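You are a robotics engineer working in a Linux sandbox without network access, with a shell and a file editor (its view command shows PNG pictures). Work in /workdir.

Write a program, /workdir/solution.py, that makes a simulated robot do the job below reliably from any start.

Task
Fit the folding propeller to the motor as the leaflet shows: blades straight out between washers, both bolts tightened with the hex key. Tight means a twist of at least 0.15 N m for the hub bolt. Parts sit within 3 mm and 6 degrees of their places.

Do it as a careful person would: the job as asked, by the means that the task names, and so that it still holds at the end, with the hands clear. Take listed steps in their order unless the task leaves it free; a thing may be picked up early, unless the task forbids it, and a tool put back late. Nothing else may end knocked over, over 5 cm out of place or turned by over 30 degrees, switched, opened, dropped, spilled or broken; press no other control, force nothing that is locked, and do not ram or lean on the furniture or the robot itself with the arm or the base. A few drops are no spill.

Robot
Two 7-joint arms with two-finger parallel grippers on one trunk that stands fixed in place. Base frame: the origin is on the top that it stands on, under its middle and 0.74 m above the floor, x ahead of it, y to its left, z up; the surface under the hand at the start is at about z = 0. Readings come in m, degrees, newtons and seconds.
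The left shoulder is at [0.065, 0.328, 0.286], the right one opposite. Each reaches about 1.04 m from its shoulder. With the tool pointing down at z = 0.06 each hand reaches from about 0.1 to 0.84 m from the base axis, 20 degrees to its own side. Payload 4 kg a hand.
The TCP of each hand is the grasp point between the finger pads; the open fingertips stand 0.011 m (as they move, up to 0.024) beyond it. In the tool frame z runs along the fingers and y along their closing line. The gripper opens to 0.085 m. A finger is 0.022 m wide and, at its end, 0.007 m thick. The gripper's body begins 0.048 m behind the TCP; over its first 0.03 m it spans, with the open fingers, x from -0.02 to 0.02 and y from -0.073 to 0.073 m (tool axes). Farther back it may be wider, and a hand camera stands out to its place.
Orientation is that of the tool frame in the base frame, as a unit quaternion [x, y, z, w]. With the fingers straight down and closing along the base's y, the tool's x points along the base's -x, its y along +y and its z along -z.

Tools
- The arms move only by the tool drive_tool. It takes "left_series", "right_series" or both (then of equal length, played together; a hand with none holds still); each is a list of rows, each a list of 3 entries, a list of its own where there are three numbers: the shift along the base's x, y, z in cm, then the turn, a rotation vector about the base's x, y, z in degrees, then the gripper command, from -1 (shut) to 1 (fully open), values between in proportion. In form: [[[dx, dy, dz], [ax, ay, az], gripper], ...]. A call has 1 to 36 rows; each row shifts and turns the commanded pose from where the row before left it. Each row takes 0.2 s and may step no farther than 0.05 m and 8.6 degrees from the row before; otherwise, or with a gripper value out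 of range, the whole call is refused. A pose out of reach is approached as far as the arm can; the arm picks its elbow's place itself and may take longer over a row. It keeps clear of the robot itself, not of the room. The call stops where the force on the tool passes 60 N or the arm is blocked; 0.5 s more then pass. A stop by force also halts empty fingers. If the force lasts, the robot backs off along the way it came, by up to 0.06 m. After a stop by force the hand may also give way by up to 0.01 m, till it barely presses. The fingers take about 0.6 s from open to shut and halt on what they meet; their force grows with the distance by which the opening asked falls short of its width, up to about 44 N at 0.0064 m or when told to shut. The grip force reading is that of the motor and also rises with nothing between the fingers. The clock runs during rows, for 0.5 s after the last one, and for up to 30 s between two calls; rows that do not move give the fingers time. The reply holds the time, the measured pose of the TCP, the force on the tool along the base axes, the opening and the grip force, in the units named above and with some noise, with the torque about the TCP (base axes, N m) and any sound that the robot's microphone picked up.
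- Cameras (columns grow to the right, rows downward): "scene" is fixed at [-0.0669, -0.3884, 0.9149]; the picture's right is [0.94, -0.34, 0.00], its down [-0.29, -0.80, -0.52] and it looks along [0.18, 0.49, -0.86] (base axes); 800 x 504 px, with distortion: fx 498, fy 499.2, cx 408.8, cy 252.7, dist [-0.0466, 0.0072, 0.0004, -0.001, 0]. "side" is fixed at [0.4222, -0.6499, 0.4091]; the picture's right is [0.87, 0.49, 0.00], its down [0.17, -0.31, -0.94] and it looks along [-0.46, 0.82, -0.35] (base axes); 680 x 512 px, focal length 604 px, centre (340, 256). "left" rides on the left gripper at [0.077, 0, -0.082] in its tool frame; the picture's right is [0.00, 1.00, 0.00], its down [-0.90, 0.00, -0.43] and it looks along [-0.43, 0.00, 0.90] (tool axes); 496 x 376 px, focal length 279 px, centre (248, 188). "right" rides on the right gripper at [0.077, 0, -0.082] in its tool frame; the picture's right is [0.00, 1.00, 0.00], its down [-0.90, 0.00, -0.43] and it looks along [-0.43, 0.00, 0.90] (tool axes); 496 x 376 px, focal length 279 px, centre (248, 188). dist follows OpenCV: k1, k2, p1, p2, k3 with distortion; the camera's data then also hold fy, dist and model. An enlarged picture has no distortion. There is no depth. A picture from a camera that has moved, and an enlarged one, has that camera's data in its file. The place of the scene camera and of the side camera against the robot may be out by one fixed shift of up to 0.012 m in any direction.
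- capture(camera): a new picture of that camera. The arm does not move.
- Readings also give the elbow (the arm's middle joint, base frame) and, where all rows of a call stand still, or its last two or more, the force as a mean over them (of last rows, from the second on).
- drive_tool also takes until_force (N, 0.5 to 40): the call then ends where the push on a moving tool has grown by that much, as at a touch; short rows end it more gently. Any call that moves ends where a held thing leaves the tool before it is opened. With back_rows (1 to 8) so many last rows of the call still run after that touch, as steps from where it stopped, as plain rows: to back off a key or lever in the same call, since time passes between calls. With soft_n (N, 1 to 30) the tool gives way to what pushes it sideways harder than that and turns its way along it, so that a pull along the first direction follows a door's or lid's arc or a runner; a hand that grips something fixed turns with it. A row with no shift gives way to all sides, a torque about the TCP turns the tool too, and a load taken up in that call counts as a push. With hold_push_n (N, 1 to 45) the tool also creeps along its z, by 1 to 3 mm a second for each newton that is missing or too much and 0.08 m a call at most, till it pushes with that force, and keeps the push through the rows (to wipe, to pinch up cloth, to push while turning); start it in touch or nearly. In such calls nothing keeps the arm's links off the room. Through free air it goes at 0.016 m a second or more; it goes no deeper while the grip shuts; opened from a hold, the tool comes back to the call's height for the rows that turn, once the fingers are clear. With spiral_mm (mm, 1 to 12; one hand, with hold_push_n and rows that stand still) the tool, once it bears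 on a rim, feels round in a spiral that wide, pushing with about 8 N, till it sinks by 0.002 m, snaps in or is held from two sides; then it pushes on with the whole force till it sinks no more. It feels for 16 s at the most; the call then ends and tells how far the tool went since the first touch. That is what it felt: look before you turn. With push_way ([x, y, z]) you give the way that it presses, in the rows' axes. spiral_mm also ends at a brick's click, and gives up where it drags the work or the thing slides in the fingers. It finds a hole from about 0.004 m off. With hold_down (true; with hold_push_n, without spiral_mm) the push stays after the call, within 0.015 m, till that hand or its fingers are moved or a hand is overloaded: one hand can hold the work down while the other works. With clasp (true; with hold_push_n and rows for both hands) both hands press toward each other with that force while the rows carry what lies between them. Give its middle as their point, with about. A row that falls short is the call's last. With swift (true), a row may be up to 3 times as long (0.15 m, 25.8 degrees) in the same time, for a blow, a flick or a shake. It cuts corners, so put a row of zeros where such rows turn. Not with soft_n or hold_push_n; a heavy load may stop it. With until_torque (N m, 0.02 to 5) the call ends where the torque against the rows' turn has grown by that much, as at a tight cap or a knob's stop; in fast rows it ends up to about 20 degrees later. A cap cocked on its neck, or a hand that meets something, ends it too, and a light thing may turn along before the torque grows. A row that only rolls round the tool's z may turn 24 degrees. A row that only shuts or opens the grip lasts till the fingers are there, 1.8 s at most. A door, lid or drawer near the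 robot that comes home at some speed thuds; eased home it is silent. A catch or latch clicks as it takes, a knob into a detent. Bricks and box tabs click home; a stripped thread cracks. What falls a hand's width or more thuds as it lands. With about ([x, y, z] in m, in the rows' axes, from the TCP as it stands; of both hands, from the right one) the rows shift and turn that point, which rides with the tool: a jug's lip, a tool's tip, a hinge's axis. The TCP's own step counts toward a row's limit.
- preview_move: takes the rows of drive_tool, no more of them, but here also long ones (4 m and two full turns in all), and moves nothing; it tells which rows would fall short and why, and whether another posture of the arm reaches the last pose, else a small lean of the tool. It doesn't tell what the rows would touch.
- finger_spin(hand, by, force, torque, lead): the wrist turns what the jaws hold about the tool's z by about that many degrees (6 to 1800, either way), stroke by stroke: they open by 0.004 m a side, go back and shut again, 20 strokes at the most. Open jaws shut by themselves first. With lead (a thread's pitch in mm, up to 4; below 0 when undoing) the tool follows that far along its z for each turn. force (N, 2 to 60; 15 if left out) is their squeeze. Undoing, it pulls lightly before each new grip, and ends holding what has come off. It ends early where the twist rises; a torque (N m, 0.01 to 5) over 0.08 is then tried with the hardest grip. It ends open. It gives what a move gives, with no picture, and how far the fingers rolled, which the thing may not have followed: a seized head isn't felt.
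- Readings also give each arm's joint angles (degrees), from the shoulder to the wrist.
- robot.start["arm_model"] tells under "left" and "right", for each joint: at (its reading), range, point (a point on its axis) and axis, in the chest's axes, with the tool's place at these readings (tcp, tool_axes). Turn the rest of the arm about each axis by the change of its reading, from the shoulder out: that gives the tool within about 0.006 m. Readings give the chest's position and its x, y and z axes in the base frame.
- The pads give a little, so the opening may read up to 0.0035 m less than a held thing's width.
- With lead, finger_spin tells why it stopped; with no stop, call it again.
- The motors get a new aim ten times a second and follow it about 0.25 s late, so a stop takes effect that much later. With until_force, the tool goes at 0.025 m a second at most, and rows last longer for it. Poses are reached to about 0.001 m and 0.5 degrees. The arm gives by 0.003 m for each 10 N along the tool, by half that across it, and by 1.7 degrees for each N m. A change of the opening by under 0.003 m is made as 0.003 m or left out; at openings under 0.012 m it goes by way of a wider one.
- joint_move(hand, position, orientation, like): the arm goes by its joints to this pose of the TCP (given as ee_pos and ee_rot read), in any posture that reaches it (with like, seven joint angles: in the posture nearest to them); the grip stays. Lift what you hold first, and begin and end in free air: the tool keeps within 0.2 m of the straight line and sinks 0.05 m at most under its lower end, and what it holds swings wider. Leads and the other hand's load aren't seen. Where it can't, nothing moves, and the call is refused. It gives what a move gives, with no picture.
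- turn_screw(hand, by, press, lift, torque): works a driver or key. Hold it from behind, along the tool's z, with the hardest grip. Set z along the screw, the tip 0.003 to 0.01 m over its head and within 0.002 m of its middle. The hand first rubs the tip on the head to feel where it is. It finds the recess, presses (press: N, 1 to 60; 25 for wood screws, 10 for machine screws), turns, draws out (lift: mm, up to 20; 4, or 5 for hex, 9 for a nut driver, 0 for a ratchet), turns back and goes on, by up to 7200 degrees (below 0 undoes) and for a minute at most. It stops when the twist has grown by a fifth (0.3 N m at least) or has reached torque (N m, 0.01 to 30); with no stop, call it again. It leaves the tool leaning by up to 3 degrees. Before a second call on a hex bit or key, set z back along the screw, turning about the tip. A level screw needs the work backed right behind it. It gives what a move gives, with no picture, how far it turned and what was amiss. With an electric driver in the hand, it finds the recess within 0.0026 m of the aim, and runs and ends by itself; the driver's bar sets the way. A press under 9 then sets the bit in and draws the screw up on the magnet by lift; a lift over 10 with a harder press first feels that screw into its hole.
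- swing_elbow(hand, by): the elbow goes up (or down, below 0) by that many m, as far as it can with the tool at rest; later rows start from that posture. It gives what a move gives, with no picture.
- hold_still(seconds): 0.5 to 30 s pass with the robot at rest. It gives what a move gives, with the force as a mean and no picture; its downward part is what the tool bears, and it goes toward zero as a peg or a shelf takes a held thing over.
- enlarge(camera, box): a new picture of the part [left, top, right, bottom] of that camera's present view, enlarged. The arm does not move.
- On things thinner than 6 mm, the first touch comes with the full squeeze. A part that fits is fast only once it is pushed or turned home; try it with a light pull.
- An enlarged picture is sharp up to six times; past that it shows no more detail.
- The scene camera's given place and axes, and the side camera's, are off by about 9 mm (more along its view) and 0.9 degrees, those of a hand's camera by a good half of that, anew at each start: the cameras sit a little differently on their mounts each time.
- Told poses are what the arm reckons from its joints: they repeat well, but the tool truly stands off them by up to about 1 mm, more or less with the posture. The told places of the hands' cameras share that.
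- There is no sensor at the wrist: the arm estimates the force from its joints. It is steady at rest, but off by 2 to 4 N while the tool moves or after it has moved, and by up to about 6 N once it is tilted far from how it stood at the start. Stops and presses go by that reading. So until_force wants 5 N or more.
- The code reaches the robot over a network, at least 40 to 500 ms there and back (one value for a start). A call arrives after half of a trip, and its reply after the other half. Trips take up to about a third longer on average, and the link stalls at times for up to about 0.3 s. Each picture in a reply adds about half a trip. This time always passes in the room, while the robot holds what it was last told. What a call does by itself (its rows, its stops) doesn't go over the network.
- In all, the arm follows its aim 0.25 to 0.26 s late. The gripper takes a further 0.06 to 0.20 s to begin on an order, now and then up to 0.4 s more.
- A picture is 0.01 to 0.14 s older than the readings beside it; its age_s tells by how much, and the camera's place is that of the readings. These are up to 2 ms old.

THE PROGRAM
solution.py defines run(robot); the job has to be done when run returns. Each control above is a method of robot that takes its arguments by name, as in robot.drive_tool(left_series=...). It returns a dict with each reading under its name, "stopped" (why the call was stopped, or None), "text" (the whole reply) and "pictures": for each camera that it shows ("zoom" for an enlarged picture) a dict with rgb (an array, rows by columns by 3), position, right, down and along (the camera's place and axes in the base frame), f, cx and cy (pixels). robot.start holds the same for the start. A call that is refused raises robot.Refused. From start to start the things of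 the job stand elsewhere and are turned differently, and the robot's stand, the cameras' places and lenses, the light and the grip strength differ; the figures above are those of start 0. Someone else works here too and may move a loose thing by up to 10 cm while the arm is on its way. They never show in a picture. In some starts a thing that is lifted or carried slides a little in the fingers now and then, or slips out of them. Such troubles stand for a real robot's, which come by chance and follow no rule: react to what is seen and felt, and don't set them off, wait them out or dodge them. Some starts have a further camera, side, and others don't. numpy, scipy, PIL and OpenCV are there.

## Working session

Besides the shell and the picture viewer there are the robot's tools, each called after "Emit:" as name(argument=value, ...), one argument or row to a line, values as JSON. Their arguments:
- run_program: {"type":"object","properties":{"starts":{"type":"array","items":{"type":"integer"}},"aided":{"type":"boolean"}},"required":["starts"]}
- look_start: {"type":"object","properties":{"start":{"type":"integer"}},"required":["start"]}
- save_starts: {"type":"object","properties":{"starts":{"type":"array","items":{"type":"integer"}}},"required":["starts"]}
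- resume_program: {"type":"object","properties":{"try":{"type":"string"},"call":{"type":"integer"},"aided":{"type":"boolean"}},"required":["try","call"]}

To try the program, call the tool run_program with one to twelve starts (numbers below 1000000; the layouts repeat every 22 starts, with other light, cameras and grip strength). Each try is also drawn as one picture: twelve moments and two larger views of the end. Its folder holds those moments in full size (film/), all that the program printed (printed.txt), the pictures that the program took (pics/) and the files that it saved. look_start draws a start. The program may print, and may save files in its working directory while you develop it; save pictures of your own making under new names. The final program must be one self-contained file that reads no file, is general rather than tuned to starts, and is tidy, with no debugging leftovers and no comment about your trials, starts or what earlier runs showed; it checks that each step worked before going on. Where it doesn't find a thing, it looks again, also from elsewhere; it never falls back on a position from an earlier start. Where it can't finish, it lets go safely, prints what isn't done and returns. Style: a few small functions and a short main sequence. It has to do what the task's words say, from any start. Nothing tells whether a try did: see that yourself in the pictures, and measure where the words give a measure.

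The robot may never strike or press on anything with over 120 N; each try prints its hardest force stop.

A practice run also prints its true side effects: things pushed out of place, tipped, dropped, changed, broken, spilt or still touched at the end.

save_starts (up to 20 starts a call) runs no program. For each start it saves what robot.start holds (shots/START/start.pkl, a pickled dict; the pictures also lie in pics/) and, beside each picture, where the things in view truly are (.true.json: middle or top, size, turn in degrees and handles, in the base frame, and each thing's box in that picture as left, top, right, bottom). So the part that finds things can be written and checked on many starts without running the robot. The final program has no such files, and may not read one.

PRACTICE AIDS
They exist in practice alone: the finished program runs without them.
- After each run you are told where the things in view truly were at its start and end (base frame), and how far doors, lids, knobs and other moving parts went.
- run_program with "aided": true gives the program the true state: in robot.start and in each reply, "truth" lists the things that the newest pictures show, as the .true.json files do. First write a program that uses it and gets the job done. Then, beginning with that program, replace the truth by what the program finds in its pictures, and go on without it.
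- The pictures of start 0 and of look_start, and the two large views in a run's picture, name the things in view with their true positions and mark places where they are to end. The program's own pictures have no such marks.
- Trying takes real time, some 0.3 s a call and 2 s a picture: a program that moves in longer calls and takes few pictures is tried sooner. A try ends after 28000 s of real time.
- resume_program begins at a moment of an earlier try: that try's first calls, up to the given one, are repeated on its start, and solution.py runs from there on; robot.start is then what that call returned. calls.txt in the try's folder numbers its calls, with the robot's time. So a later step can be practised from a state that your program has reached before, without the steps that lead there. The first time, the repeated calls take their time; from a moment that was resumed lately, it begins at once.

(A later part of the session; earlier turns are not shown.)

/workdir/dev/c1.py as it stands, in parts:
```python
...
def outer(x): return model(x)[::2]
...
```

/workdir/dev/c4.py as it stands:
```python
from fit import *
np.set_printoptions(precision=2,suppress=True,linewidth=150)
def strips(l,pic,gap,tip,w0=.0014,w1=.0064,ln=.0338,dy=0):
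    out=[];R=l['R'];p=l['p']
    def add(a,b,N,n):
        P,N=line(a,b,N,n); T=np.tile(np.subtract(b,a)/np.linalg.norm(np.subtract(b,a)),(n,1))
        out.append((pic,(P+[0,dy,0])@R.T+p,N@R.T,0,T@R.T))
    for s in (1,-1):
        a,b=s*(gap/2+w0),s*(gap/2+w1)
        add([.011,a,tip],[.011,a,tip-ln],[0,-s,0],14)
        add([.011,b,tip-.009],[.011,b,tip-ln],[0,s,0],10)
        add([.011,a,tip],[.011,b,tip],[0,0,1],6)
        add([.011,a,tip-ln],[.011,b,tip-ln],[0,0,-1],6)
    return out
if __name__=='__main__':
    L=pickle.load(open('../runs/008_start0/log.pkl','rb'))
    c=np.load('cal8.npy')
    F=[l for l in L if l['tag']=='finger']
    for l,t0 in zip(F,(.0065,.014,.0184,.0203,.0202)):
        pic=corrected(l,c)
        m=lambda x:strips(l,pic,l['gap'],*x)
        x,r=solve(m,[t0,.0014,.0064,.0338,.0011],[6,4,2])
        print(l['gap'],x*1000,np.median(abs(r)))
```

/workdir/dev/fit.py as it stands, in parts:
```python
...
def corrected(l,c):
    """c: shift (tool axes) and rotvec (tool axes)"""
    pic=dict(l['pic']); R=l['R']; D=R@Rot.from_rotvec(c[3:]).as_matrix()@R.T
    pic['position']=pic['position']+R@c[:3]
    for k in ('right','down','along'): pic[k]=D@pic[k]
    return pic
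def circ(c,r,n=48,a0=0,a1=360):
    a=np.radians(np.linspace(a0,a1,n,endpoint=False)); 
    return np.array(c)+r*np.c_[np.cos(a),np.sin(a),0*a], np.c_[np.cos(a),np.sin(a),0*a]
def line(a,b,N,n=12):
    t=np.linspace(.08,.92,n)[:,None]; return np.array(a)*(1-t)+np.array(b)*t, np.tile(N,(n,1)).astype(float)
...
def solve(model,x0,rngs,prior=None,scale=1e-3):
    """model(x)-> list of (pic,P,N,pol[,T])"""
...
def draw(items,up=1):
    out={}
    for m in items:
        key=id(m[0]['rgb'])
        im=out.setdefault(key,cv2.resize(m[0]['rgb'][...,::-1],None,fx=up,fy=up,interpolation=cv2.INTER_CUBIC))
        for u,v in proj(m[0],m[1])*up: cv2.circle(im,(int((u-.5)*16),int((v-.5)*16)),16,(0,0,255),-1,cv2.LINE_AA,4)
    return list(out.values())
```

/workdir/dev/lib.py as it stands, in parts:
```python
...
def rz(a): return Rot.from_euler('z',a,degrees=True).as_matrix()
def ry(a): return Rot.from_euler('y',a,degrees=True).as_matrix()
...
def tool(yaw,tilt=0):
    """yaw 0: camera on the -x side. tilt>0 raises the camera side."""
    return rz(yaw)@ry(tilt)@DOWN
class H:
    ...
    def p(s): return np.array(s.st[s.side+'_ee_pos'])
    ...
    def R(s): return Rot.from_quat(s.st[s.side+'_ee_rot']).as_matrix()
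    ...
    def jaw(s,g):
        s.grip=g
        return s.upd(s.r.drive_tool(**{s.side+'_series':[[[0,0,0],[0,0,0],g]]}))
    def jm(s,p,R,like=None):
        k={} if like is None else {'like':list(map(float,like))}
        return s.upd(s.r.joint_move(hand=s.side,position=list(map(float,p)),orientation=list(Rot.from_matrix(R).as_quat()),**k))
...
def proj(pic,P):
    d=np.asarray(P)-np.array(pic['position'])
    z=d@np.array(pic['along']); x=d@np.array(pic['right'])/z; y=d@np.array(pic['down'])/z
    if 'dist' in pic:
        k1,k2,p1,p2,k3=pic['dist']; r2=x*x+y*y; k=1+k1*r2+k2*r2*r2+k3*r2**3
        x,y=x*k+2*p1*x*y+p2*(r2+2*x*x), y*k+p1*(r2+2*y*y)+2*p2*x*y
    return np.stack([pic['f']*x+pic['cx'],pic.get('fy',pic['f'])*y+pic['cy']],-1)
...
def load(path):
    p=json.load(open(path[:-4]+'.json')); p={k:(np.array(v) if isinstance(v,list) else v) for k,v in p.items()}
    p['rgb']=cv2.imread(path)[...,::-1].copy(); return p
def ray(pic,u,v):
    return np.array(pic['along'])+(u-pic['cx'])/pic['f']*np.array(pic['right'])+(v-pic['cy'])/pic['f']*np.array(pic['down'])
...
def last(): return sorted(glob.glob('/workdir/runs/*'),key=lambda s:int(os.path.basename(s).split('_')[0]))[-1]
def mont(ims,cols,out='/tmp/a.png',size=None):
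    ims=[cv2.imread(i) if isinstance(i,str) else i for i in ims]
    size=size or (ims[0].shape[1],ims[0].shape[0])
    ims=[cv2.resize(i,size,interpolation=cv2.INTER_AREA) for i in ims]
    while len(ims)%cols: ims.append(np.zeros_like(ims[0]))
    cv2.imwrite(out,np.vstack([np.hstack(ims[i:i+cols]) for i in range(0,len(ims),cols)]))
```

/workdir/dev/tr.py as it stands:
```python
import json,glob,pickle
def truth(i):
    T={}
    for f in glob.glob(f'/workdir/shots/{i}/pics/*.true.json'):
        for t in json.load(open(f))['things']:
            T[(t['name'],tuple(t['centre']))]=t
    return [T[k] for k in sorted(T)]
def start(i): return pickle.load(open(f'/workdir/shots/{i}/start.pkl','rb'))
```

Emit:
run_program(
  starts=[0],
  aided=true,
)

```text
start 0: the program ran to its end; ended at 174 s after 97 calls; force stops 0; side effects: none; picture: runs/009_start0/film.png
truly, at the start (base frame, m): propeller blade middle [0.197, 0.548, 0.007], turned 4.0 degrees; nylon washer middle [0.055, -0.075, 0.016], turned -90.0 degrees; nylon washer middle [0.102, -0.075, 0.016], turned -90.0 degrees; propeller blade middle [0.192, 0.681, 0.007], turned 6.0 degrees; nylon washer middle [0.055, -0.125, 0.016], turned -90.0 degrees; nylon washer middle [0.102, -0.125, 0.016], turned -90.0 degrees; clamp plate middle [0.099, -0.218, 0.004], turned -146.0 degrees; hub bolt middle [0.145, -0.075, 0.015], turned -90.0 degrees; hub bolt middle [0.171, -0.114, 0.012], turned -83.0 degrees; t-handle hex key middle [0.205, -0.1, 0.066], turned -90.0 degrees; leaflet middle [0.467, 0.18, 0.133], turned -84.0 degrees; tape measure middle [0.52, -0.27, 0.033], turned -107.0 degrees
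truly, at the end (base frame, m): propeller blade middle [0.197, 0.548, 0.007], turned 4.0 degrees; nylon washer middle [0.055, -0.075, 0.016], turned -90.0 degrees; nylon washer middle [0.102, -0.075, 0.016], turned -90.0 degrees; propeller blade middle [0.192, 0.681, 0.007], turned 6.0 degrees; nylon washer middle [0.055, -0.125, 0.016], turned -90.0 degrees; nylon washer middle [0.102, -0.125, 0.016], turned -90.0 degrees; clamp plate middle [0.099, -0.218, 0.004], turned -146.0 degrees; hub bolt middle [0.145, -0.075, 0.015], turned -90.0 degrees; hub bolt middle [0.171, -0.114, 0.012], turned -83.0 degrees; t-handle hex key middle [0.205, -0.1, 0.066], turned -90.0 degrees; leaflet middle [0.467, 0.18, 0.133], turned -84.0 degrees
STOPPED stopped in row 11 (left hand): the force on the tool changed by as much as was asked; the commanded pose now lies on the row's line, as far along as the tool got
left -1 0.0 [0.4199 0.6006 0.0239] [0.4 0.5 1.5]
STOPPED stopped in row 11 (left hand): the force on the tool changed by as much as was asked; the commanded pose now lies on the row's line, as far along as the tool got
left -0.3 0.0299 [0.4203 0.6    0.0234] [ 1.5 -0.2  0.3]
STOPPED stopped in row 17 (left hand): the force on the tool changed by as much as was asked; the commanded pose now lies on the row's line, as far along as the tool got
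left 1 0.0853 [0.4199 0.5994 0.0107] [-0.8  0.4  0.4]
STOPPED stopped in row 10 (right hand): the force on the tool changed by as much as was asked; the commanded pose now lies on the row's line, as far along as the tool got
right -1 0.0 [ 0.3605 -0.1496  0.0241] [-0.2 -0.7 -0.7]
STOPPED stopped in row 10 (right hand): the force on the tool changed by as much as was asked; the commanded pose now lies on the row's line, as far along as the tool got
right -0.3 0.0299 [ 0.3603 -0.1493  0.0236] [-1.4 -0.2  1.3]
STOPPED stopped in row 17 (right hand): the force on the tool changed by as much as was asked; the commanded pose now lies on the row's line, as far along as the tool got
right 1 0.0853 [ 0.3597 -0.1501  0.011 ] [-0.9  0.6  2.6]
refused [ 0.11777817 -0.21777817  0.13288   ] it found no way there; nothing moved
```

```bash
cd /workdir/dev; python3 -c "
from lib import *
L=pickle.load(open(last()+'/log.pkl','rb'))
print([(i,l['tag']) for i,l in enumerate(L)]); mont([l['pic']['rgb'][...,::-1] for l in L[3:]],4,size=(460,349))"
```

```text
[(0, 'finger'), (1, 'finger'), (2, 'finger'), (3, 'plate'), (4, 'plate'), (5, 'bolt'), (6, 'bolt'), (7, 'bolt'), (8, 'key'), (9, 'key'), (10, 'key'), (11, 'rest'), (12, 'rest'), (13, 'rest')]
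```

View /tmp/a.png

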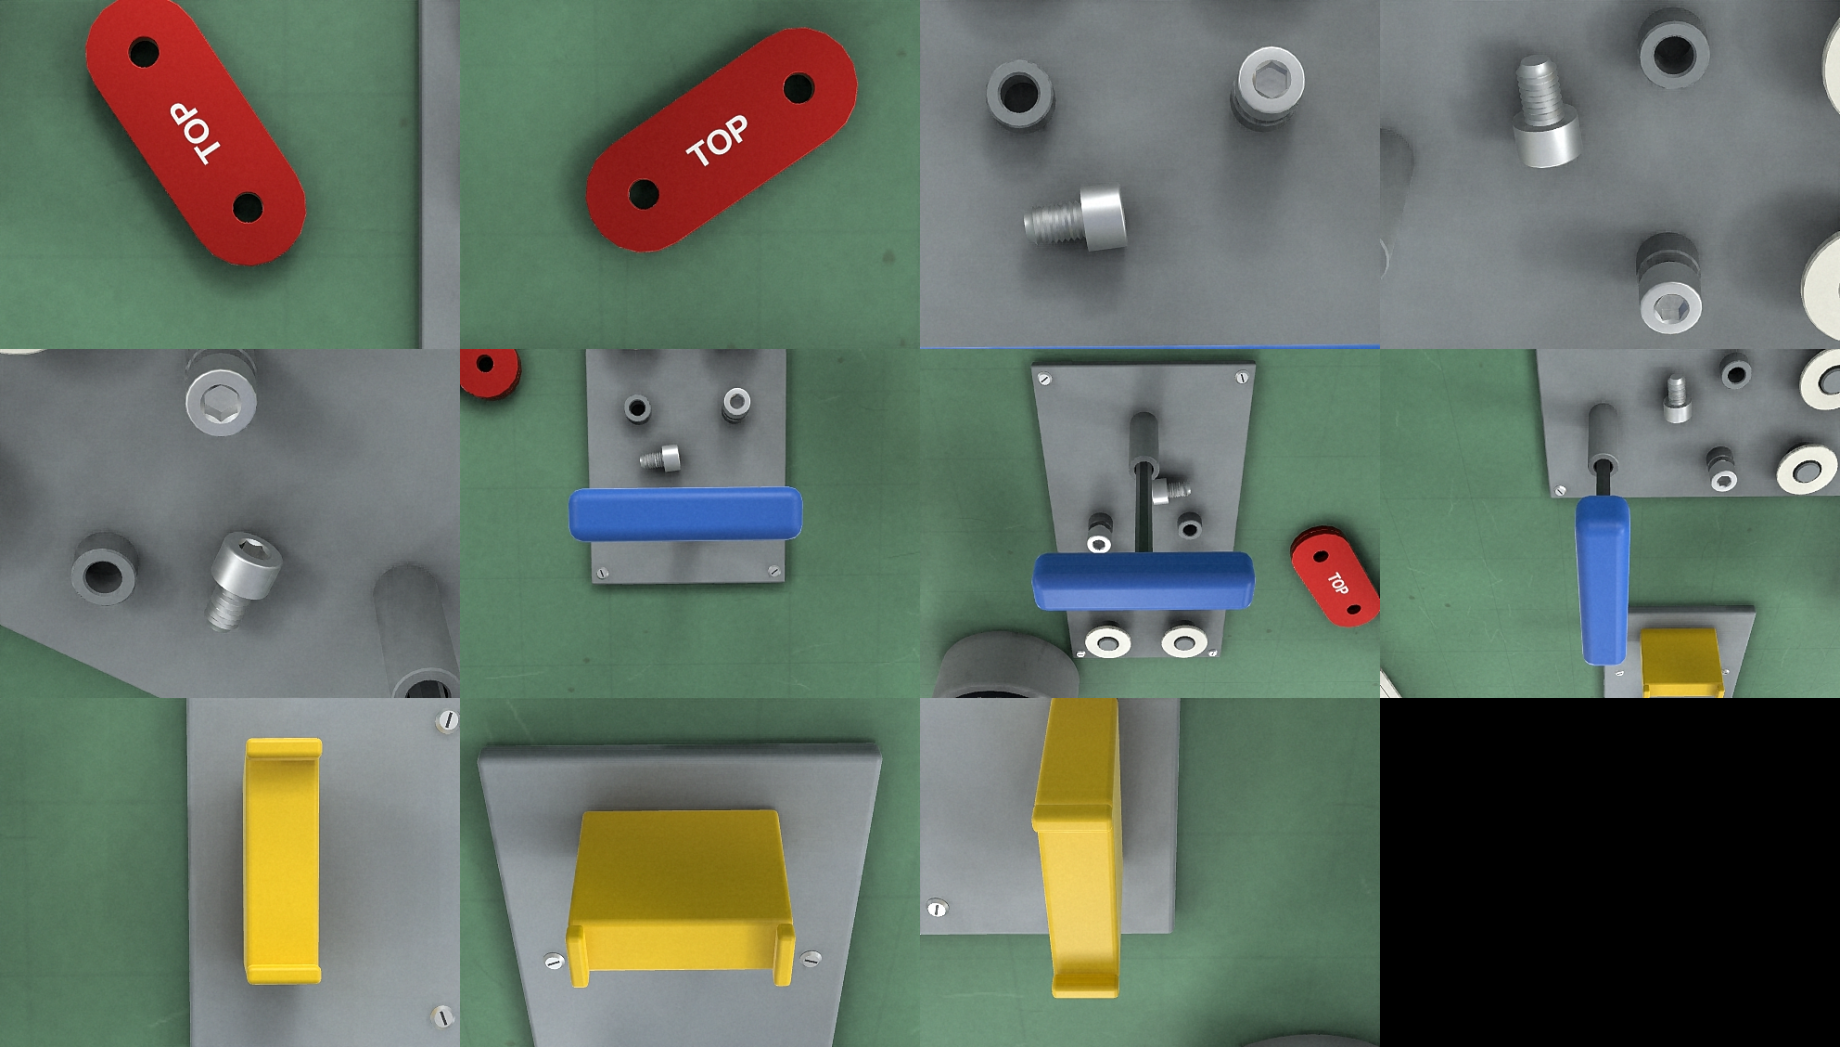

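```bash
cd /workdir/dev; cat > c5.py <<'E'
from fit import *
from c4 import strips
np.set_printoptions(precision=2,suppress=True,linewidth=150)
tipz=np.poly1d(np.polyfit([.0853,.0645,.0424,.0213],[.00726,.01418,.01847,.02022],3))
def cal(F,x0=np.zeros(6)):
    m=lambda x:sum([strips(l,corrected(l,x),l['gap'],tipz(l['gap']),.00137,.00638) for l in F],[])
    best=None
    for dx in (-3,0,3):
      for dy in (-5,-2.5,0,2.5,5):
       for dz in (-3,0,3):
        x,r=solve(m,x0+np.r_[dx,dy,dz,0,0,0]/1000,[12,6,3],prior=np.r_[[.005]*3,[.01]*3]*3)
        s=np.minimum(abs(r),1).mean()+(1-len(r)/(72*len(F)))
        if best is None or s<best[0]: best=(s,x)
        if s<.2: return x,s
    return best[::-1]
def tri(obs):
    A=np.zeros((3,3));b=np.zeros(3)
    for pic,u,v in obs:
        d=ray(pic,u,v);d/=np.linalg.norm(d);M=np.eye(3)-np.outer(d,d);A+=M;b+=M@pic['position']
    return np.linalg.solve(A,b)
if __name__=='__main__':
    L8=pickle.load(open('../runs/008_start0/log.pkl','rb')); L9=pickle.load(open('../runs/009_start0/log.pkl','rb'))
    FR=[l for l in L8 if l['tag']=='finger'][:4]; FL=L9[:3]
    cr,s=cal(FR,np.load('cal8.npy')); print(cr*1000,s)
    for l in FR: print(' ',cal([l],cr)[0]*1000)
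    cl,s=cal(FL[1:2]); cl,s=cal(FL,cl); print(cl*1000,s)
    for l in FL: print(' ',cal([l],cl)[0]*1000)
    np.save('calR.npy',cr); np.save('calL.npy',cl)
E
python3 c5.py
cat > c6.py <<'E'
from c5 import *
L8=pickle.load(open('../runs/008_start0/log.pkl','rb')); L9=pickle.load(open('../runs/009_start0/log.pkl','rb'))
cr,cl=np.load('cal8.npy'),np.load('calL.npy')
V=[corrected(l,cr) for l in L9]
k=496/460
def pt(*o): return tri([(V[i],(u-460*((i-3)%4))*k,(v-349*((i-3)//4))*k) for i,u,v in o])*1000
def model(x):
    out=[]; R=rz(np.degrees(x[2])); o=np.array([x[0],x[1],0])
    for pic in V[3:5]:
        for s in (1,-1):
            P,N=circ([s*x[4],0,x[3]],x[5],16,-90+(s<0)*180,90+(s<0)*180); out.append((pic,o+P@R.T,N@R.T,0))
            P,N=line([-x[4],s*x[5],x[3]],[x[4],s*x[5],x[3]],[0,s,0]); out.append((pic,o+P@R.T,N@R.T,0))
            P,N=circ([s*x[6],0,x[3]],x[7],24); out.append((pic,o+P@R.T,N@R.T,-1))
    return out
x,r=solve(model,[.099,-.218,np.radians(-146),.008,.027,.017,.027,.0045],[12,6,3],prior=.01); print('plate',x*1000,np.median(abs(r)))
print('sleeve top',pt((5,1020,93),(6,1674,55),(7,103,575)))
print('bolt top',pt((5,1272,80),(6,1671,309),(7,221,402)))
print('tube top',pt((9,1143,466),(10,1603,467)))
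print('rest lip corners',pt((11,247,740),(13,1035,822)),pt((11,247,740),(13,1117,818)),pt((11,321,740),(13,1035,822)),pt((11,321,740),(13,1117,818)))
m=lambda x:sum([[(pic,*circ(x[:3],x[3],24),-1)] for pic in V[5:8]],[])
x,r=solve(m,[.1455,-.1245,.015,.0045],[6,3]); print('sleeve',x*1000,np.median(abs(r)))
m=lambda x:sum([[(pic,*circ(x[:3],x[3],24),1)] for pic in V[5:8]],[])
x,r=solve(m,[.1455,-.0745,.025,.0065],[6,3]); print('head',x*1000,np.median(abs(r)))
B=[corrected(l,cl) for l in L8[:6]]
for name,idx,c in(('b1',(0,1,2),[.197-.1085*np.cos(.07),.548-.1085*np.sin(.07),.013]),('b2',(0,1,3,5),[.192-.1085*np.cos(.105),.681-.1085*np.sin(.105),.013])):
    m=lambda x:sum([[(B[i],*circ(x[:3],x[3],32),0),(B[i],*circ(x[:3],x[4],24),0)] for i in idx],[])
    x,r=solve(m,c+[.016,.007],[14,8,4,2],prior=.01); print(name,x*1000,np.median(abs(r)))
ims=draw(m(x))
# rectified blade
o=x[:3].copy(); R=rz(6)
X,Y=np.meshgrid(np.arange(-25,245,.15)/1000,np.arange(30,-30,-.15)/1000)
rows=[]
for i in (0,1,4):
    P=np.stack([X,Y,0*X],-1)@R.T+[o[0],o[1],.007]; uv=(proj(B[i],P)-.5).astype(np.float32)
    im=np.clip(cv2.remap(B[i]['rgb'][...,::-1],uv[...,0],uv[...,1],cv2.INTER_CUBIC)*1.8,0,255).astype(np.uint8)
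    for xx in range(-20,245,20): u=int((xx+25)/.15); im[:,u]=(0,200,200); cv2.putText(im,str(xx),(u+2,12),0,.45,(0,0,0))
    for yy in range(-20,30,10): im[int((30-yy)/.15)]=(0,200,200)
    rows.append(im)
cv2.imwrite('/tmp/a.png',np.vstack(rows))
E
python3 c6.py
```

```text
[ 0.4   1.56 -5.48  0.37 -2.58  8.13] 0.3671910124185752
  [ 0.48  1.44 -5.36 -0.18 -3.69  7.86]
  [ 0.71  1.31 -5.62 -1.4  -3.91  6.43]
  [ 0.33  1.36 -5.5  -0.79 -1.96  6.6 ]
  [-0.7   1.29 -5.28 -1.46  4.05  6.54]
[ 1.6  -2.56 -4.43 -2.06 13.    4.92] 0.40340227614339486
  [ 1.88 -2.54 -4.46 -1.73 11.41  4.78]
  [ 1.07 -2.35 -4.56 -1.54 17.57  7.04]
  [ 0.01 -2.51 -4.28 -1.39 23.02  4.58]
plate [   98.75  -217.81 -2553.32     5.      27.09    17.18    27.37     4.39] 0.2267314911812569
sleeve top [ 145.36 -124.2    11.23]
bolt top [145.62 -73.96  23.95]
tube top [206.31 -98.7   43.68]
rest lip corners [117.98  80.9  -25.39] [110.03  68.55 -45.61] [111.19  94.32 -41.48] [112.9   80.17 -38.39]
sleeve [ 145.5  -124.24   11.82    3.87] 0.24983453970630481
head [145.63 -74.05  23.98   6.45] 0.30098394716655263
b1 [ 88.99 540.94   7.92  16.     6.81] 0.410338596537104
b2 [ 84.61 669.93   8.2   15.93   6.61] 0.5777059311251793
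```

View /tmp/a.png

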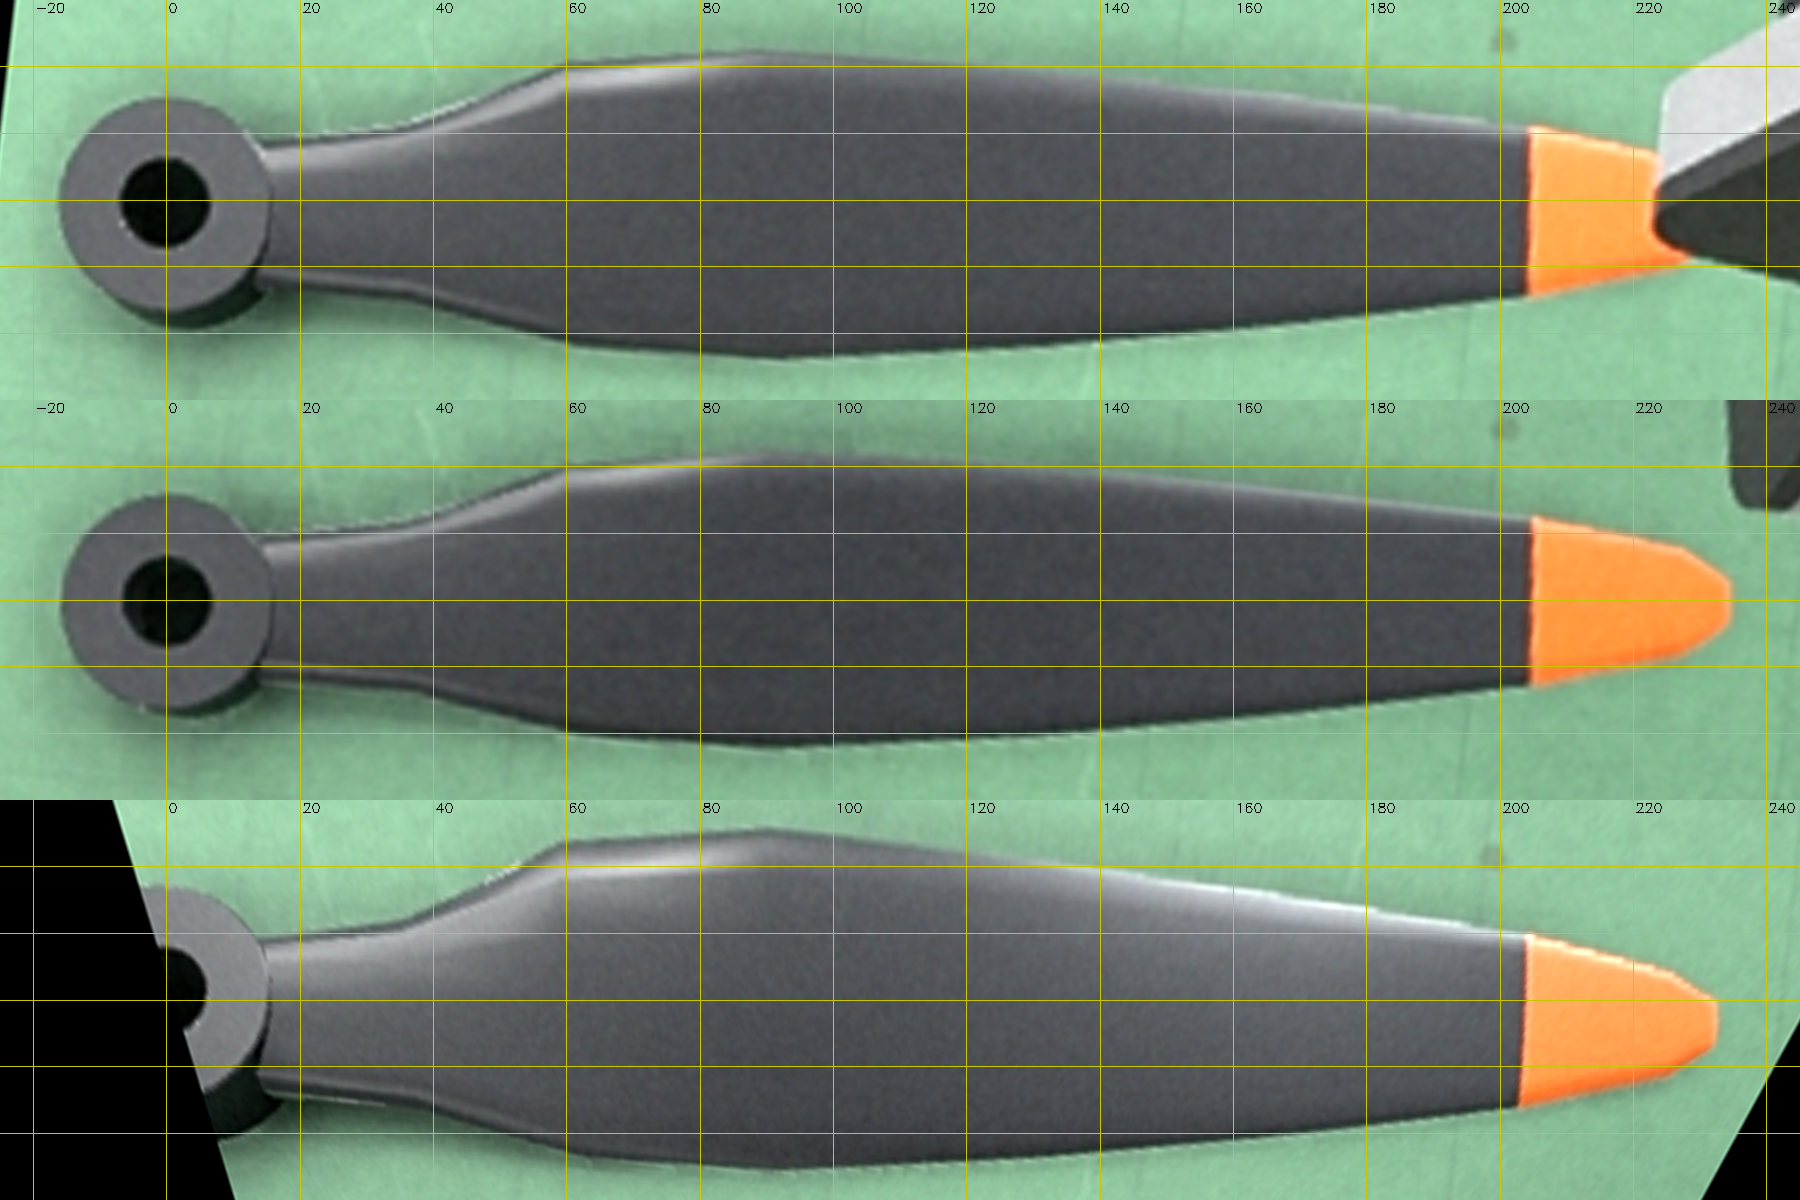

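```bash
cd /workdir
cd dev; cat > m1.py <<'E'
from lib import *; from tr import *
np.set_printoptions(precision=3,suppress=True,linewidth=150)
def ortho(pic,z,res=.002):
    X,Y=np.meshgrid(np.arange(-.1,.45,res),np.arange(-.9,.9,res),indexing='ij')
    P=np.stack([X,Y,0*X+z],-1); uv=(proj(pic,P)-.5).astype(np.float32)
    return cv2.remap(pic['rgb'],uv[...,0],uv[...,1],cv2.INTER_LINEAR),P
out={}
for i in range(20):
    pts=[]
    for j in (i,i+22):
        s=start(j)
        for c in ('scene','side'):
            im,P=ortho(s['pictures'][c],.032)
            h=cv2.cvtColor(im,cv2.COLOR_RGB2HSV)
            m=((h[...,0]>19)&(h[...,0]<33)&(h[...,1]>190)&(h[...,2]>50)).astype(np.uint8)
            n,lab,st,ce=cv2.connectedComponentsWithStats(m)
            q=[P[lab==k].mean(0)[:2] for k in range(1,n) if st[k,4]>250]
            if len(q)==2 and .33<np.linalg.norm(q[0]-q[1])<.45:
                q.sort(key=lambda p:p[1]); d=q[1]-q[0]; pts.append(np.r_[(q[0]+q[1])/2,np.degrees(np.arctan2(d[1],d[0])),np.linalg.norm(d)])
    T=truth(i)+truth(i+22); lf=[t for t in T if t['name']=='leaflet']; key=[t for t in T if 'key' in t['name']]
    m=np.median(pts,0) if pts else None; out[i]=m
    print(i,len(pts),m, 'base dist %.3f'%np.hypot(m[0]-.06,abs(m[1])-.33) if pts else '', [(l['centre'][:2],l['yaw']) for l in lf[:1]], [k['centre'][:2] for k in key[:1]])
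pickle.dump(out,open('motors.pkl','wb'))
E
python3 m1.py
```

```text
0 3 [ 0.155  0.246 90.265  0.357] base dist 0.127 [([0.467, 0.18], -84.0)] [[0.205, -0.1]]
1 4 [ 0.136  0.259 89.971  0.355] base dist 0.104 [] [[0.095, 0.6]]
2 2 [ 0.161  0.262 89.231  0.361] base dist 0.122 [([0.39, 0.186], -94.0)] [[0.205, -0.1]]
3 3 [ 0.161 -0.254 90.053  0.351] base dist 0.126 [([0.431, -0.37], -78.0)] [[0.205, -0.6]]
4 1 [ 0.155 -0.231 89.317  0.357] base dist 0.137 [([0.364, -0.221], -78.0)] [[0.205, -0.6]]
5 1 [ 0.138  0.238 89.666  0.348] base dist 0.120 [([0.315, 0.222], -90.0)] [[0.205, -0.1]]
6 4 [ 0.156  0.269 88.615  0.358] base dist 0.113 [([0.39, 0.14], -82.0)] [[0.205, -0.1]]
7 3 [ 0.151 -0.251 89.946  0.351] base dist 0.121 [] []
8 4 [ 0.187 -0.258 90.344  0.35 ] base dist 0.146 [] [[0.145, 0.1]]
9 3 [ 0.186 -0.19  90.278  0.36 ] base dist 0.188 [] [[0.145, 0.15]]
10 3 [ 0.143  0.262 89.041  0.36 ] base dist 0.108 [([0.451, 0.159], -86.0)] [[0.205, -0.1]]
11 2 [ 0.156 -0.249 89.408  0.35 ] base dist 0.126 [([0.397, -0.249], -90.0)] [[0.205, -0.6]]
12 3 [ 0.142 -0.254 89.949  0.354] base dist 0.112 [] []
13 4 [ 0.13  -0.252 89.858  0.359] base dist 0.105 [] []
14 1 [ 0.166  0.277 87.98   0.366] base dist 0.119 [([0.388, 0.144], -89.0)] [[0.205, -0.1]]
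15 0 None  [([0.381, 0.258], -111.0)] [[0.205, -0.1]]
16 4 [ 0.138  0.226 89.492  0.364] base dist 0.130 [] [[0.095, 0.6]]
17 3 [ 0.167  0.254 89.999  0.363] base dist 0.131 [([0.374, 0.343], -74.0)] [[0.205, -0.1]]
18 4 [ 0.147  0.253 89.779  0.354] base dist 0.116 [] [[0.095, 0.6]]
19 2 [ 0.188  0.173 90.065  0.368] base dist 0.203 [] [[0.145, 0.55]]
```

```bash
cd /workdir; cat > solution.py <<'E'
import sys,re; sys.path.insert(0,'/workdir/dev')
from lib import *
def run(robot):
    L,R=H(robot,'left'),H(robot,'right')
    L.jm([0.06,0.9,0.3],tool(90)); print(L.q)
    B=np.array([0.06,0.33,0.0])
    def probe(az,z,Rr,g,B=B,d0=0.2):
        u=np.array([np.cos(np.radians(az)),np.sin(np.radians(az)),0]); p=B+d0*u+[0,0,z]
        w=Rot.from_matrix(Rr@R.R.T).as_rotvec(degrees=True)
        rows=[[list((p-R.p)*100),list(w),g],[list(-u*(d0-0.02)*100),[0,0,0],g]]
        t=robot.preview_move(right_series=rows)['text']
        m=re.search(r'short: row ([\d, ]+) \(row \d+: (.*?); short by ([\d.]+) m and ([\d.]+)',t)
        return '%s|%s|%.3f|%s'%(m[1],m[2][-14:],float(m[3])+.02,m[4]) if m else t
    for ys,y0 in (((-120,-90,-60,-30,0),-60),((0,30,60,90,120,150),75)):
        R.jm([0.25,0.15,0.2],tool(y0),like=[60,40,0,60,0,80,0]); print(R.q)
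        for g in (1,-0.5):
            R.jaw(g)
            for yaw in ys:
                print('gap',g,'yaw',yaw,[probe(az,z,tool(yaw),g) for az,z in ((-30,0.08),(-30,0.19),(0,0.08))])
    R.jaw(1)
    print('rows grip -0.5, fingers open',probe(-30,0.08,tool(60),-0.5))
    R.jaw(-0.5)
    print('rows grip 1, fingers shut',probe(-30,0.08,tool(60),1))
    for lean in (10,20,30):
        print('lean',lean,probe(-30,0.08,rz(-30)@ry(lean)@tool(90),-0.5))
E
```

```text
(no output)
```

Emit:
run_program(
  starts=[0],
  aided=true,
)

```text
start 0: the program crashed; ended at 24 s after 35 calls; force stops 0; side effects: none; picture: runs/010_start0/film.png
truly, at the start (base frame, m): propeller blade middle [0.197, 0.548, 0.007], turned 4.0 degrees; nylon washer middle [0.055, -0.075, 0.016], turned -90.0 degrees; nylon washer middle [0.102, -0.075, 0.016], turned -90.0 degrees; propeller blade middle [0.192, 0.681, 0.007], turned 6.0 degrees; nylon washer middle [0.055, -0.125, 0.016], turned -90.0 degrees; nylon washer middle [0.102, -0.125, 0.016], turned -90.0 degrees; clamp plate middle [0.099, -0.218, 0.004], turned -146.0 degrees; hub bolt middle [0.145, -0.075, 0.015], turned -90.0 degrees; hub bolt middle [0.171, -0.114, 0.012], turned -83.0 degrees; t-handle hex key middle [0.205, -0.1, 0.066], turned -90.0 degrees; leaflet middle [0.467, 0.18, 0.133], turned -84.0 degrees; tape measure middle [0.52, -0.27, 0.033], turned -107.0 degrees
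truly, at the end (base frame, m): propeller blade middle [0.197, 0.548, 0.007], turned 4.0 degrees; nylon washer middle [0.055, -0.075, 0.016], turned -90.0 degrees; nylon washer middle [0.102, -0.075, 0.016], turned -90.0 degrees; propeller blade middle [0.192, 0.681, 0.007], turned 6.0 degrees; nylon washer middle [0.055, -0.125, 0.016], turned -90.0 degrees; nylon washer middle [0.102, -0.125, 0.016], turned -90.0 degrees; clamp plate middle [0.099, -0.218, 0.004], turned -146.0 degrees; hub bolt middle [0.145, -0.075, 0.015], turned -90.0 degrees; hub bolt middle [0.171, -0.114, 0.012], turned -83.0 degrees; leaflet middle [0.467, 0.18, 0.133], turned -84.0 degrees; t-handle hex key middle [0.205, -0.1, 0.066], turned -90.0 degrees
[ 62.7 -50.2 109.7  55.8  46.9  98.4 155.3]
[ 52.1  36.2 -28.2  80.3  17.8  67.8  37.8]
gap 1 yaw -120 ["2|e robot's body|0.132|0.0", '2| the other arm|0.140|0.0', "2|e robot's body|0.124|0.0"]
gap 1 yaw -90 ['2| the other arm|0.118|0.0', '2| the other arm|0.116|0.0', "2|e robot's body|0.134|0.0"]
gap 1 yaw -60 ["2|e robot's body|0.135|0.0", '2| the other arm|0.158|0.0', '2| the other arm|0.121|0.0']
gap 1 yaw -30 ["2|e robot's body|0.154|0.0", '2| the other arm|0.166|0.0', "2|e robot's body|0.137|0.0"]
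gap 1 yaw 0 ["2|e robot's body|0.132|0.0", '2| the other arm|0.130|0.0', "2|e robot's body|0.156|0.0"]
gap -0.5 yaw -120 ["2|e robot's body|0.123|0.0", '2| the other arm|0.132|0.0', '2| the other arm|0.118|0.0']
gap -0.5 yaw -90 ['2| the other arm|0.117|0.0', '2| the other arm|0.113|0.0', "2|e robot's body|0.125|0.0"]
gap -0.5 yaw -60 ["2|e robot's body|0.137|0.0", '2| the other arm|0.158|0.0', '2| the other arm|0.116|0.0']
gap -0.5 yaw -30 ["2|e robot's body|0.155|0.0", '2| the other arm|0.166|0.0', "2|e robot's body|0.138|0.0"]
gap -0.5 yaw 0 ["2|e robot's body|0.132|0.0", '2| the other arm|0.130|0.0', "2|e robot's body|0.156|0.0"]
Traceback (most recent call last):
  File "solution.py", line 15, in run
    R.jm([0.25,0.15,0.2],tool(y0),like=[60,40,0,60,0,80,0]); print(R.q)
    ~~~~^^^^^^^^^^^^^^^^^^^^^^^^^^^^^^^^^^^^^^^^^^^^^^^^^^^
  File "/workdir/dev/lib.py", line 41, in jm
    return s.upd(s.r.joint_move(hand=s.side,position=list(map(float,p)),orientation=list(Rot.from_matrix(R).as_quat()),**k))
                 ~~~~~~~~~~~~~~^^^^^^^^^^^^^^^^^^^^^^^^^^^^^^^^^^^^^^^^^^^^^^^^^^^^^^^^^^^^^^^^^^^^^^^^^^^^^^^^^^^^^^^^^^^^
Refused: it found no way there; nothing moved
```

```bash
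cd /workdir/dev; cat > kin.py <<'E'
from lib import *
def rots(axis,ang):
    K=np.cross(np.eye(3),axis); s,c=np.sin(ang)[:,None,None],np.cos(ang)[:,None,None]
    return np.eye(3)+s*K+(1-c)*(K@K)
class Chain:
    def __init__(s,start,side):
        m=start['arm_model'][side]; o=np.array(start['chest position'])
        s.q0=np.radians(m['at']); s.lim=np.radians(m['range']); s.pt=np.array(m['point'])+o
        s.ax=np.array(m['axis']); s.ax/=np.linalg.norm(s.ax,axis=1)[:,None]
        s.tcp=np.array(m['tcp'])+o; s.R0=Rot.from_matrix(np.array(m['tool_axes']).T).as_matrix()
    def fk(s,q):
        q=np.atleast_2d(q); R=np.tile(np.eye(3),(len(q),1,1)); t=np.zeros((len(q),3)); P=[];A=[]
        for j in range(7):
            P.append(R@s.pt[j]+t); A.append(R@s.ax[j])
            R=R@rots(s.ax[j],q[:,j]-s.q0[j]); t=P[-1]-R@s.pt[j]
        return R@s.tcp+t,R@s.R0,np.stack(P,1),np.stack(A,1)
if __name__=='__main__':
    from tr import *
    np.set_printoptions(precision=4,suppress=True,linewidth=150)
    for i in (0,1,4):
      for side in ('left','right'):
        c=Chain(start(i),side); p,R,P,A=c.fk(np.zeros(7))
        if i==0: print(side,'\n',np.c_[P[0],A[0]],p,'\n',R[0])
        else: print(P[0,[1,3,5]].ravel(),p)
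E
python3 kin.py
```

```text
left 
 [[ 0.06    0.3296  0.1574  0.      0.     -1.    ]
 [ 0.06    0.335   0.2857  0.      1.      0.    ]
 [ 0.06    0.3413  0.4961  0.      0.      1.    ]
 [ 0.06    0.335   0.7065  0.      1.      0.    ]
 [ 0.06    0.3286  0.915  -0.     -0.      1.    ]
 [ 0.06    0.3284  1.0208 -0.0001  1.      0.    ]
 [ 0.06    0.3282  1.1882 -0.0001 -0.0001  1.    ]] [[0.06   0.3282 1.3303]] 
 [[-1.      0.0001 -0.0001]
 [-0.0001 -1.     -0.0001]
 [-0.0001 -0.0001  1.    ]]
right 
 [[ 0.06   -0.3304  0.1574  0.      0.      1.    ]
 [ 0.06   -0.3358  0.2857 -0.0001  1.      0.    ]
 [ 0.06   -0.3421  0.4961 -0.     -0.     -1.    ]
 [ 0.06   -0.3358  0.7065 -0.0002  1.      0.    ]
 [ 0.06   -0.3294  0.915   0.      0.0001 -1.    ]
 [ 0.06   -0.3293  1.0209 -0.0001  1.     -0.    ]
 [ 0.06   -0.3291  1.1884  0.      0.     -1.    ]] [[ 0.06   -0.3291  1.3304]] 
 [[-1.      0.0003 -0.    ]
 [-0.0003 -1.     -0.    ]
 [-0.     -0.      1.    ]]
[0.0599 0.3352 0.2857 0.0599 0.3353 0.7065 0.0598 0.3287 1.0208] [[0.0599 0.3285 1.3303]]
[ 0.0598 -0.3355  0.2857  0.0599 -0.3355  0.7065  0.0599 -0.3289  1.0208] [[ 0.0599 -0.3288  1.3303]]
[0.0599 0.3353 0.2859 0.0598 0.3353 0.7067 0.0598 0.3287 1.0211] [[0.0599 0.3286 1.3306]]
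[ 0.0599 -0.3355  0.2859  0.0599 -0.3354  0.7067  0.0598 -0.3289  1.0211] [[ 0.0598 -0.3288  1.3306]]
```

```bash
cd /workdir/dev; cat > m2.py <<'E'
from lib import *; from tr import *
ims=[]
for i,c in ((0,'side'),(13,'side'),(6,'side'),(14,'scene')):
    pic=start(i)['pictures'][c]; res=.0013
    X,Z=np.meshgrid(np.arange(-.35,.2,res),np.arange(.95,-.05,-res))
    uv=(proj(pic,np.stack([X,0*X,Z],-1))-.5).astype(np.float32)
    im=cv2.remap(pic['rgb'][...,::-1],uv[...,0],uv[...,1],cv2.INTER_LINEAR).copy()
    for x in np.arange(-.3,.2,.1): u=int((x+.35)/res); im[:,u]=(0,0,255); cv2.putText(im,'%.1f'%x,(u+2,12),0,.45,(0,255,255))
    for z in np.arange(0,.95,.1): v=int((.95-z)/res); im[v]=(0,0,255); cv2.putText(im,'%.1f'%z,(2,v-2),0,.45,(0,255,255))
    ims.append(im)
mont(ims,4)
E
python3 m2.py
```

```text
(no output)
```

View /tmp/a.png

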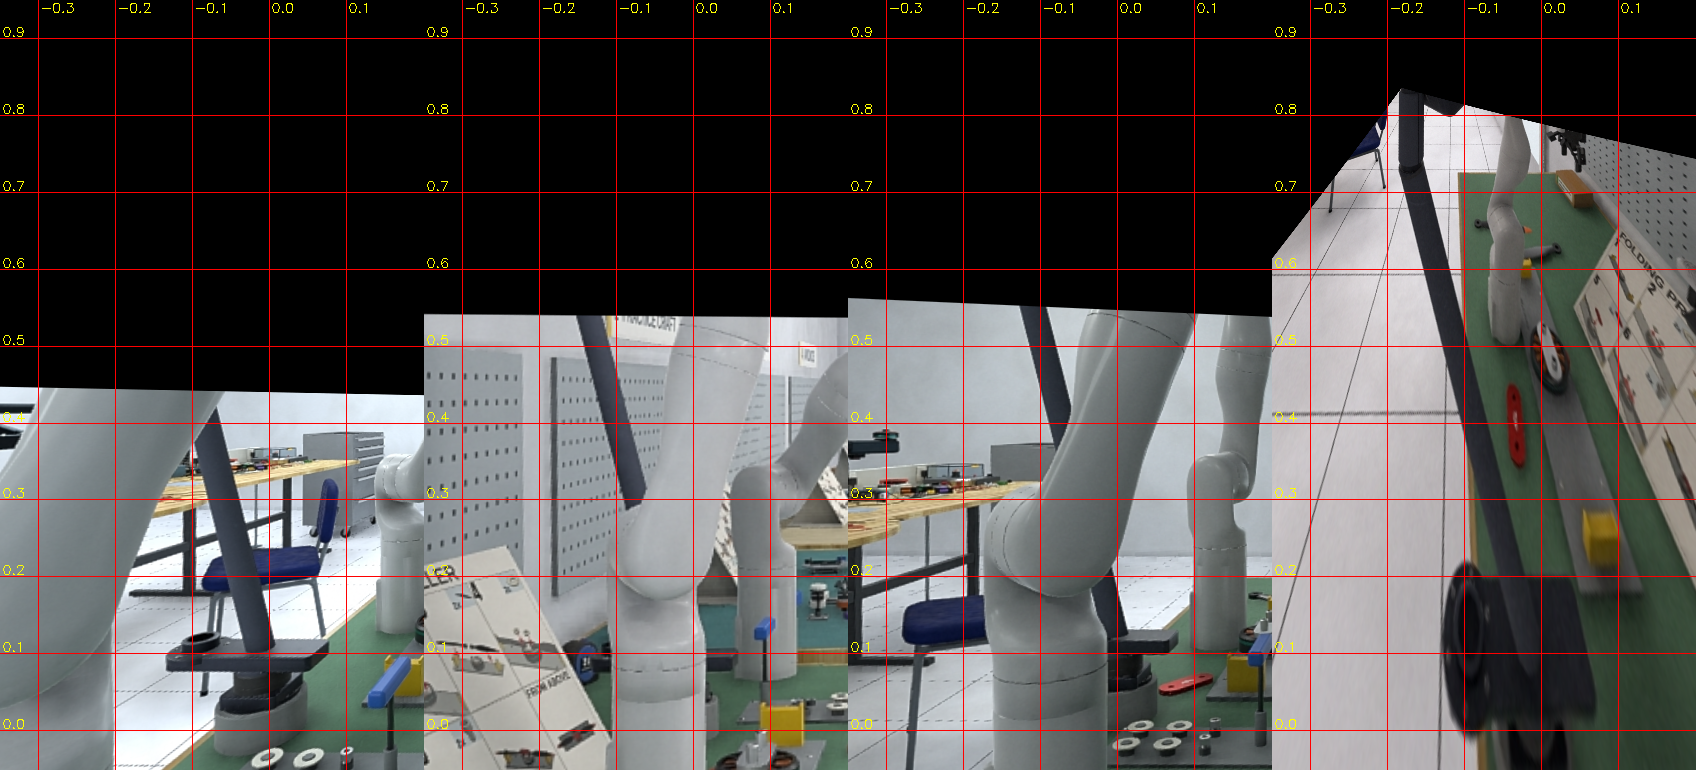

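```bash
cd /workdir/dev; cat >> kin.py <<'E'

def wrap(a): return (a+np.pi)%(2*np.pi)-np.pi
def Rzv(a): return rots(np.array([0,0,1.]),a)
def Ryv(a): return rots(np.array([0,1.,0]),a)
class SRS(Chain):
    def __init__(s,start,side):
        super().__init__(start,side)
        p,R,P,A=s.fk(np.zeros(7)); s.sign=np.sign(A[0].sum(1)); s.Rz=R[0]
        s.S=np.r_[P[0,0,:2],P[0,1,2]]; s.l=np.diff([P[0,1,2],P[0,3,2],P[0,5,2],p[0,2]])
    def ik(s,p,R,sw):
        """all four branches for swivel angles sw (rad); returns q (deg)"""
        a,b,c=s.l; W=p-c*R[:,2]; d=W-s.S; D=np.linalg.norm(d); n=d/D
        k=(a*a-b*b+D*D)/(2*D)
        if abs(k)>=a: return np.zeros((0,7))
        u=np.array([0,0,1.])-n[2]*n; u/=np.linalg.norm(u); v=np.cross(n,u)
        E=k*n+np.sqrt(a*a-k*k)*(np.cos(sw)[:,None]*u+np.sin(sw)[:,None]*v)
        out=[]
        for f in (1,-1):
            q1=np.arctan2(f*E[:,1],f*E[:,0]); q2=f*np.arccos(E[:,2]/a); M=Rzv(q1)@Ryv(q2)
            w=np.einsum('nji,nj->ni',M,d-E); q3=np.arctan2(w[:,1],w[:,0]); q4=np.arccos(w[:,2]/b)
            T=np.swapaxes(M@Rzv(q3)@Ryv(q4),1,2)@R@s.Rz.T
            for g in (1,-1):
                out.append(np.c_[q1,q2,q3,q4,np.arctan2(g*T[:,1,2],g*T[:,0,2]),g*np.arccos(T[:,2,2]),np.arctan2(g*T[:,2,1],-g*T[:,2,0])]*s.sign)
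        q=np.vstack(out); return np.degrees(q[((q>s.lim[:,0])&(q<s.lim[:,1])).all(1)])
E
cd ..; cat > solution.py <<'E'
import sys,re; sys.path.insert(0,'/workdir/dev')
from kin import *
np.set_printoptions(precision=1,suppress=True,linewidth=150)
def run(robot):
    L,R=H(robot,'left'),H(robot,'right'); cl,cr=SRS(robot.start,'left'),SRS(robot.start,'right')
    def pose(h,c,q):
        p,Rr,_,_=c.fk(np.radians(q)); 
        try: h.jm(p[0],Rr[0],like=q); print('asked',q,'got',h.q)
        except robot.Refused as e: print('refused',q,e)
    def pv(steps,g):
        rows=[];p,Rr=R.p,R.R
        for p2,R2 in steps:
            rows.append([list((p2-p)*100),list(Rot.from_matrix(R2@Rr.T).as_rotvec(degrees=True)),g]); p,Rr=p2,R2
        t=robot.preview_move(right_series=rows)['text']
        m=re.search(r'short: row ([\d, ]+) \(row \d+: (.*?); short by ([\d.]+) m and ([\d.]+)',t)
        return '%s|%s|%.0f|%s'%(m[1],m[2][-9:],1000*float(m[3]),m[4]) if m else 'ok'
    q=cr.ik(np.array([.25,.15,.25]),tool(150),np.radians([0.])); print(q)
    q=q[abs(q[:,6]).argmin()]
    R.jaw(-0.58)
    B=np.array([.06,.33,0]); u=np.array([.085,-.053,0])/.1002
    for n,q1 in enumerate((32,-148,-58,122)):
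        pose(L,cl,[q1,-50 if n==0 else 50 if n==1 else 0,[100,-80,0,170][n] if n<2 else [-30,150][n-2],70,0,80,0])
        if n==0: pose(R,cr,list(q))
        for z in (0.11,0.195,0.21):
            print(q1,z,[(y,pv([(B+.2*u+[0,0,z],tool(148+y)),(B+.09*u+[0,0,z],tool(148+y))],-0.58)) for y in (-45,-30,-15,0,15,30,45)])
E
```

```text
(no output)
```

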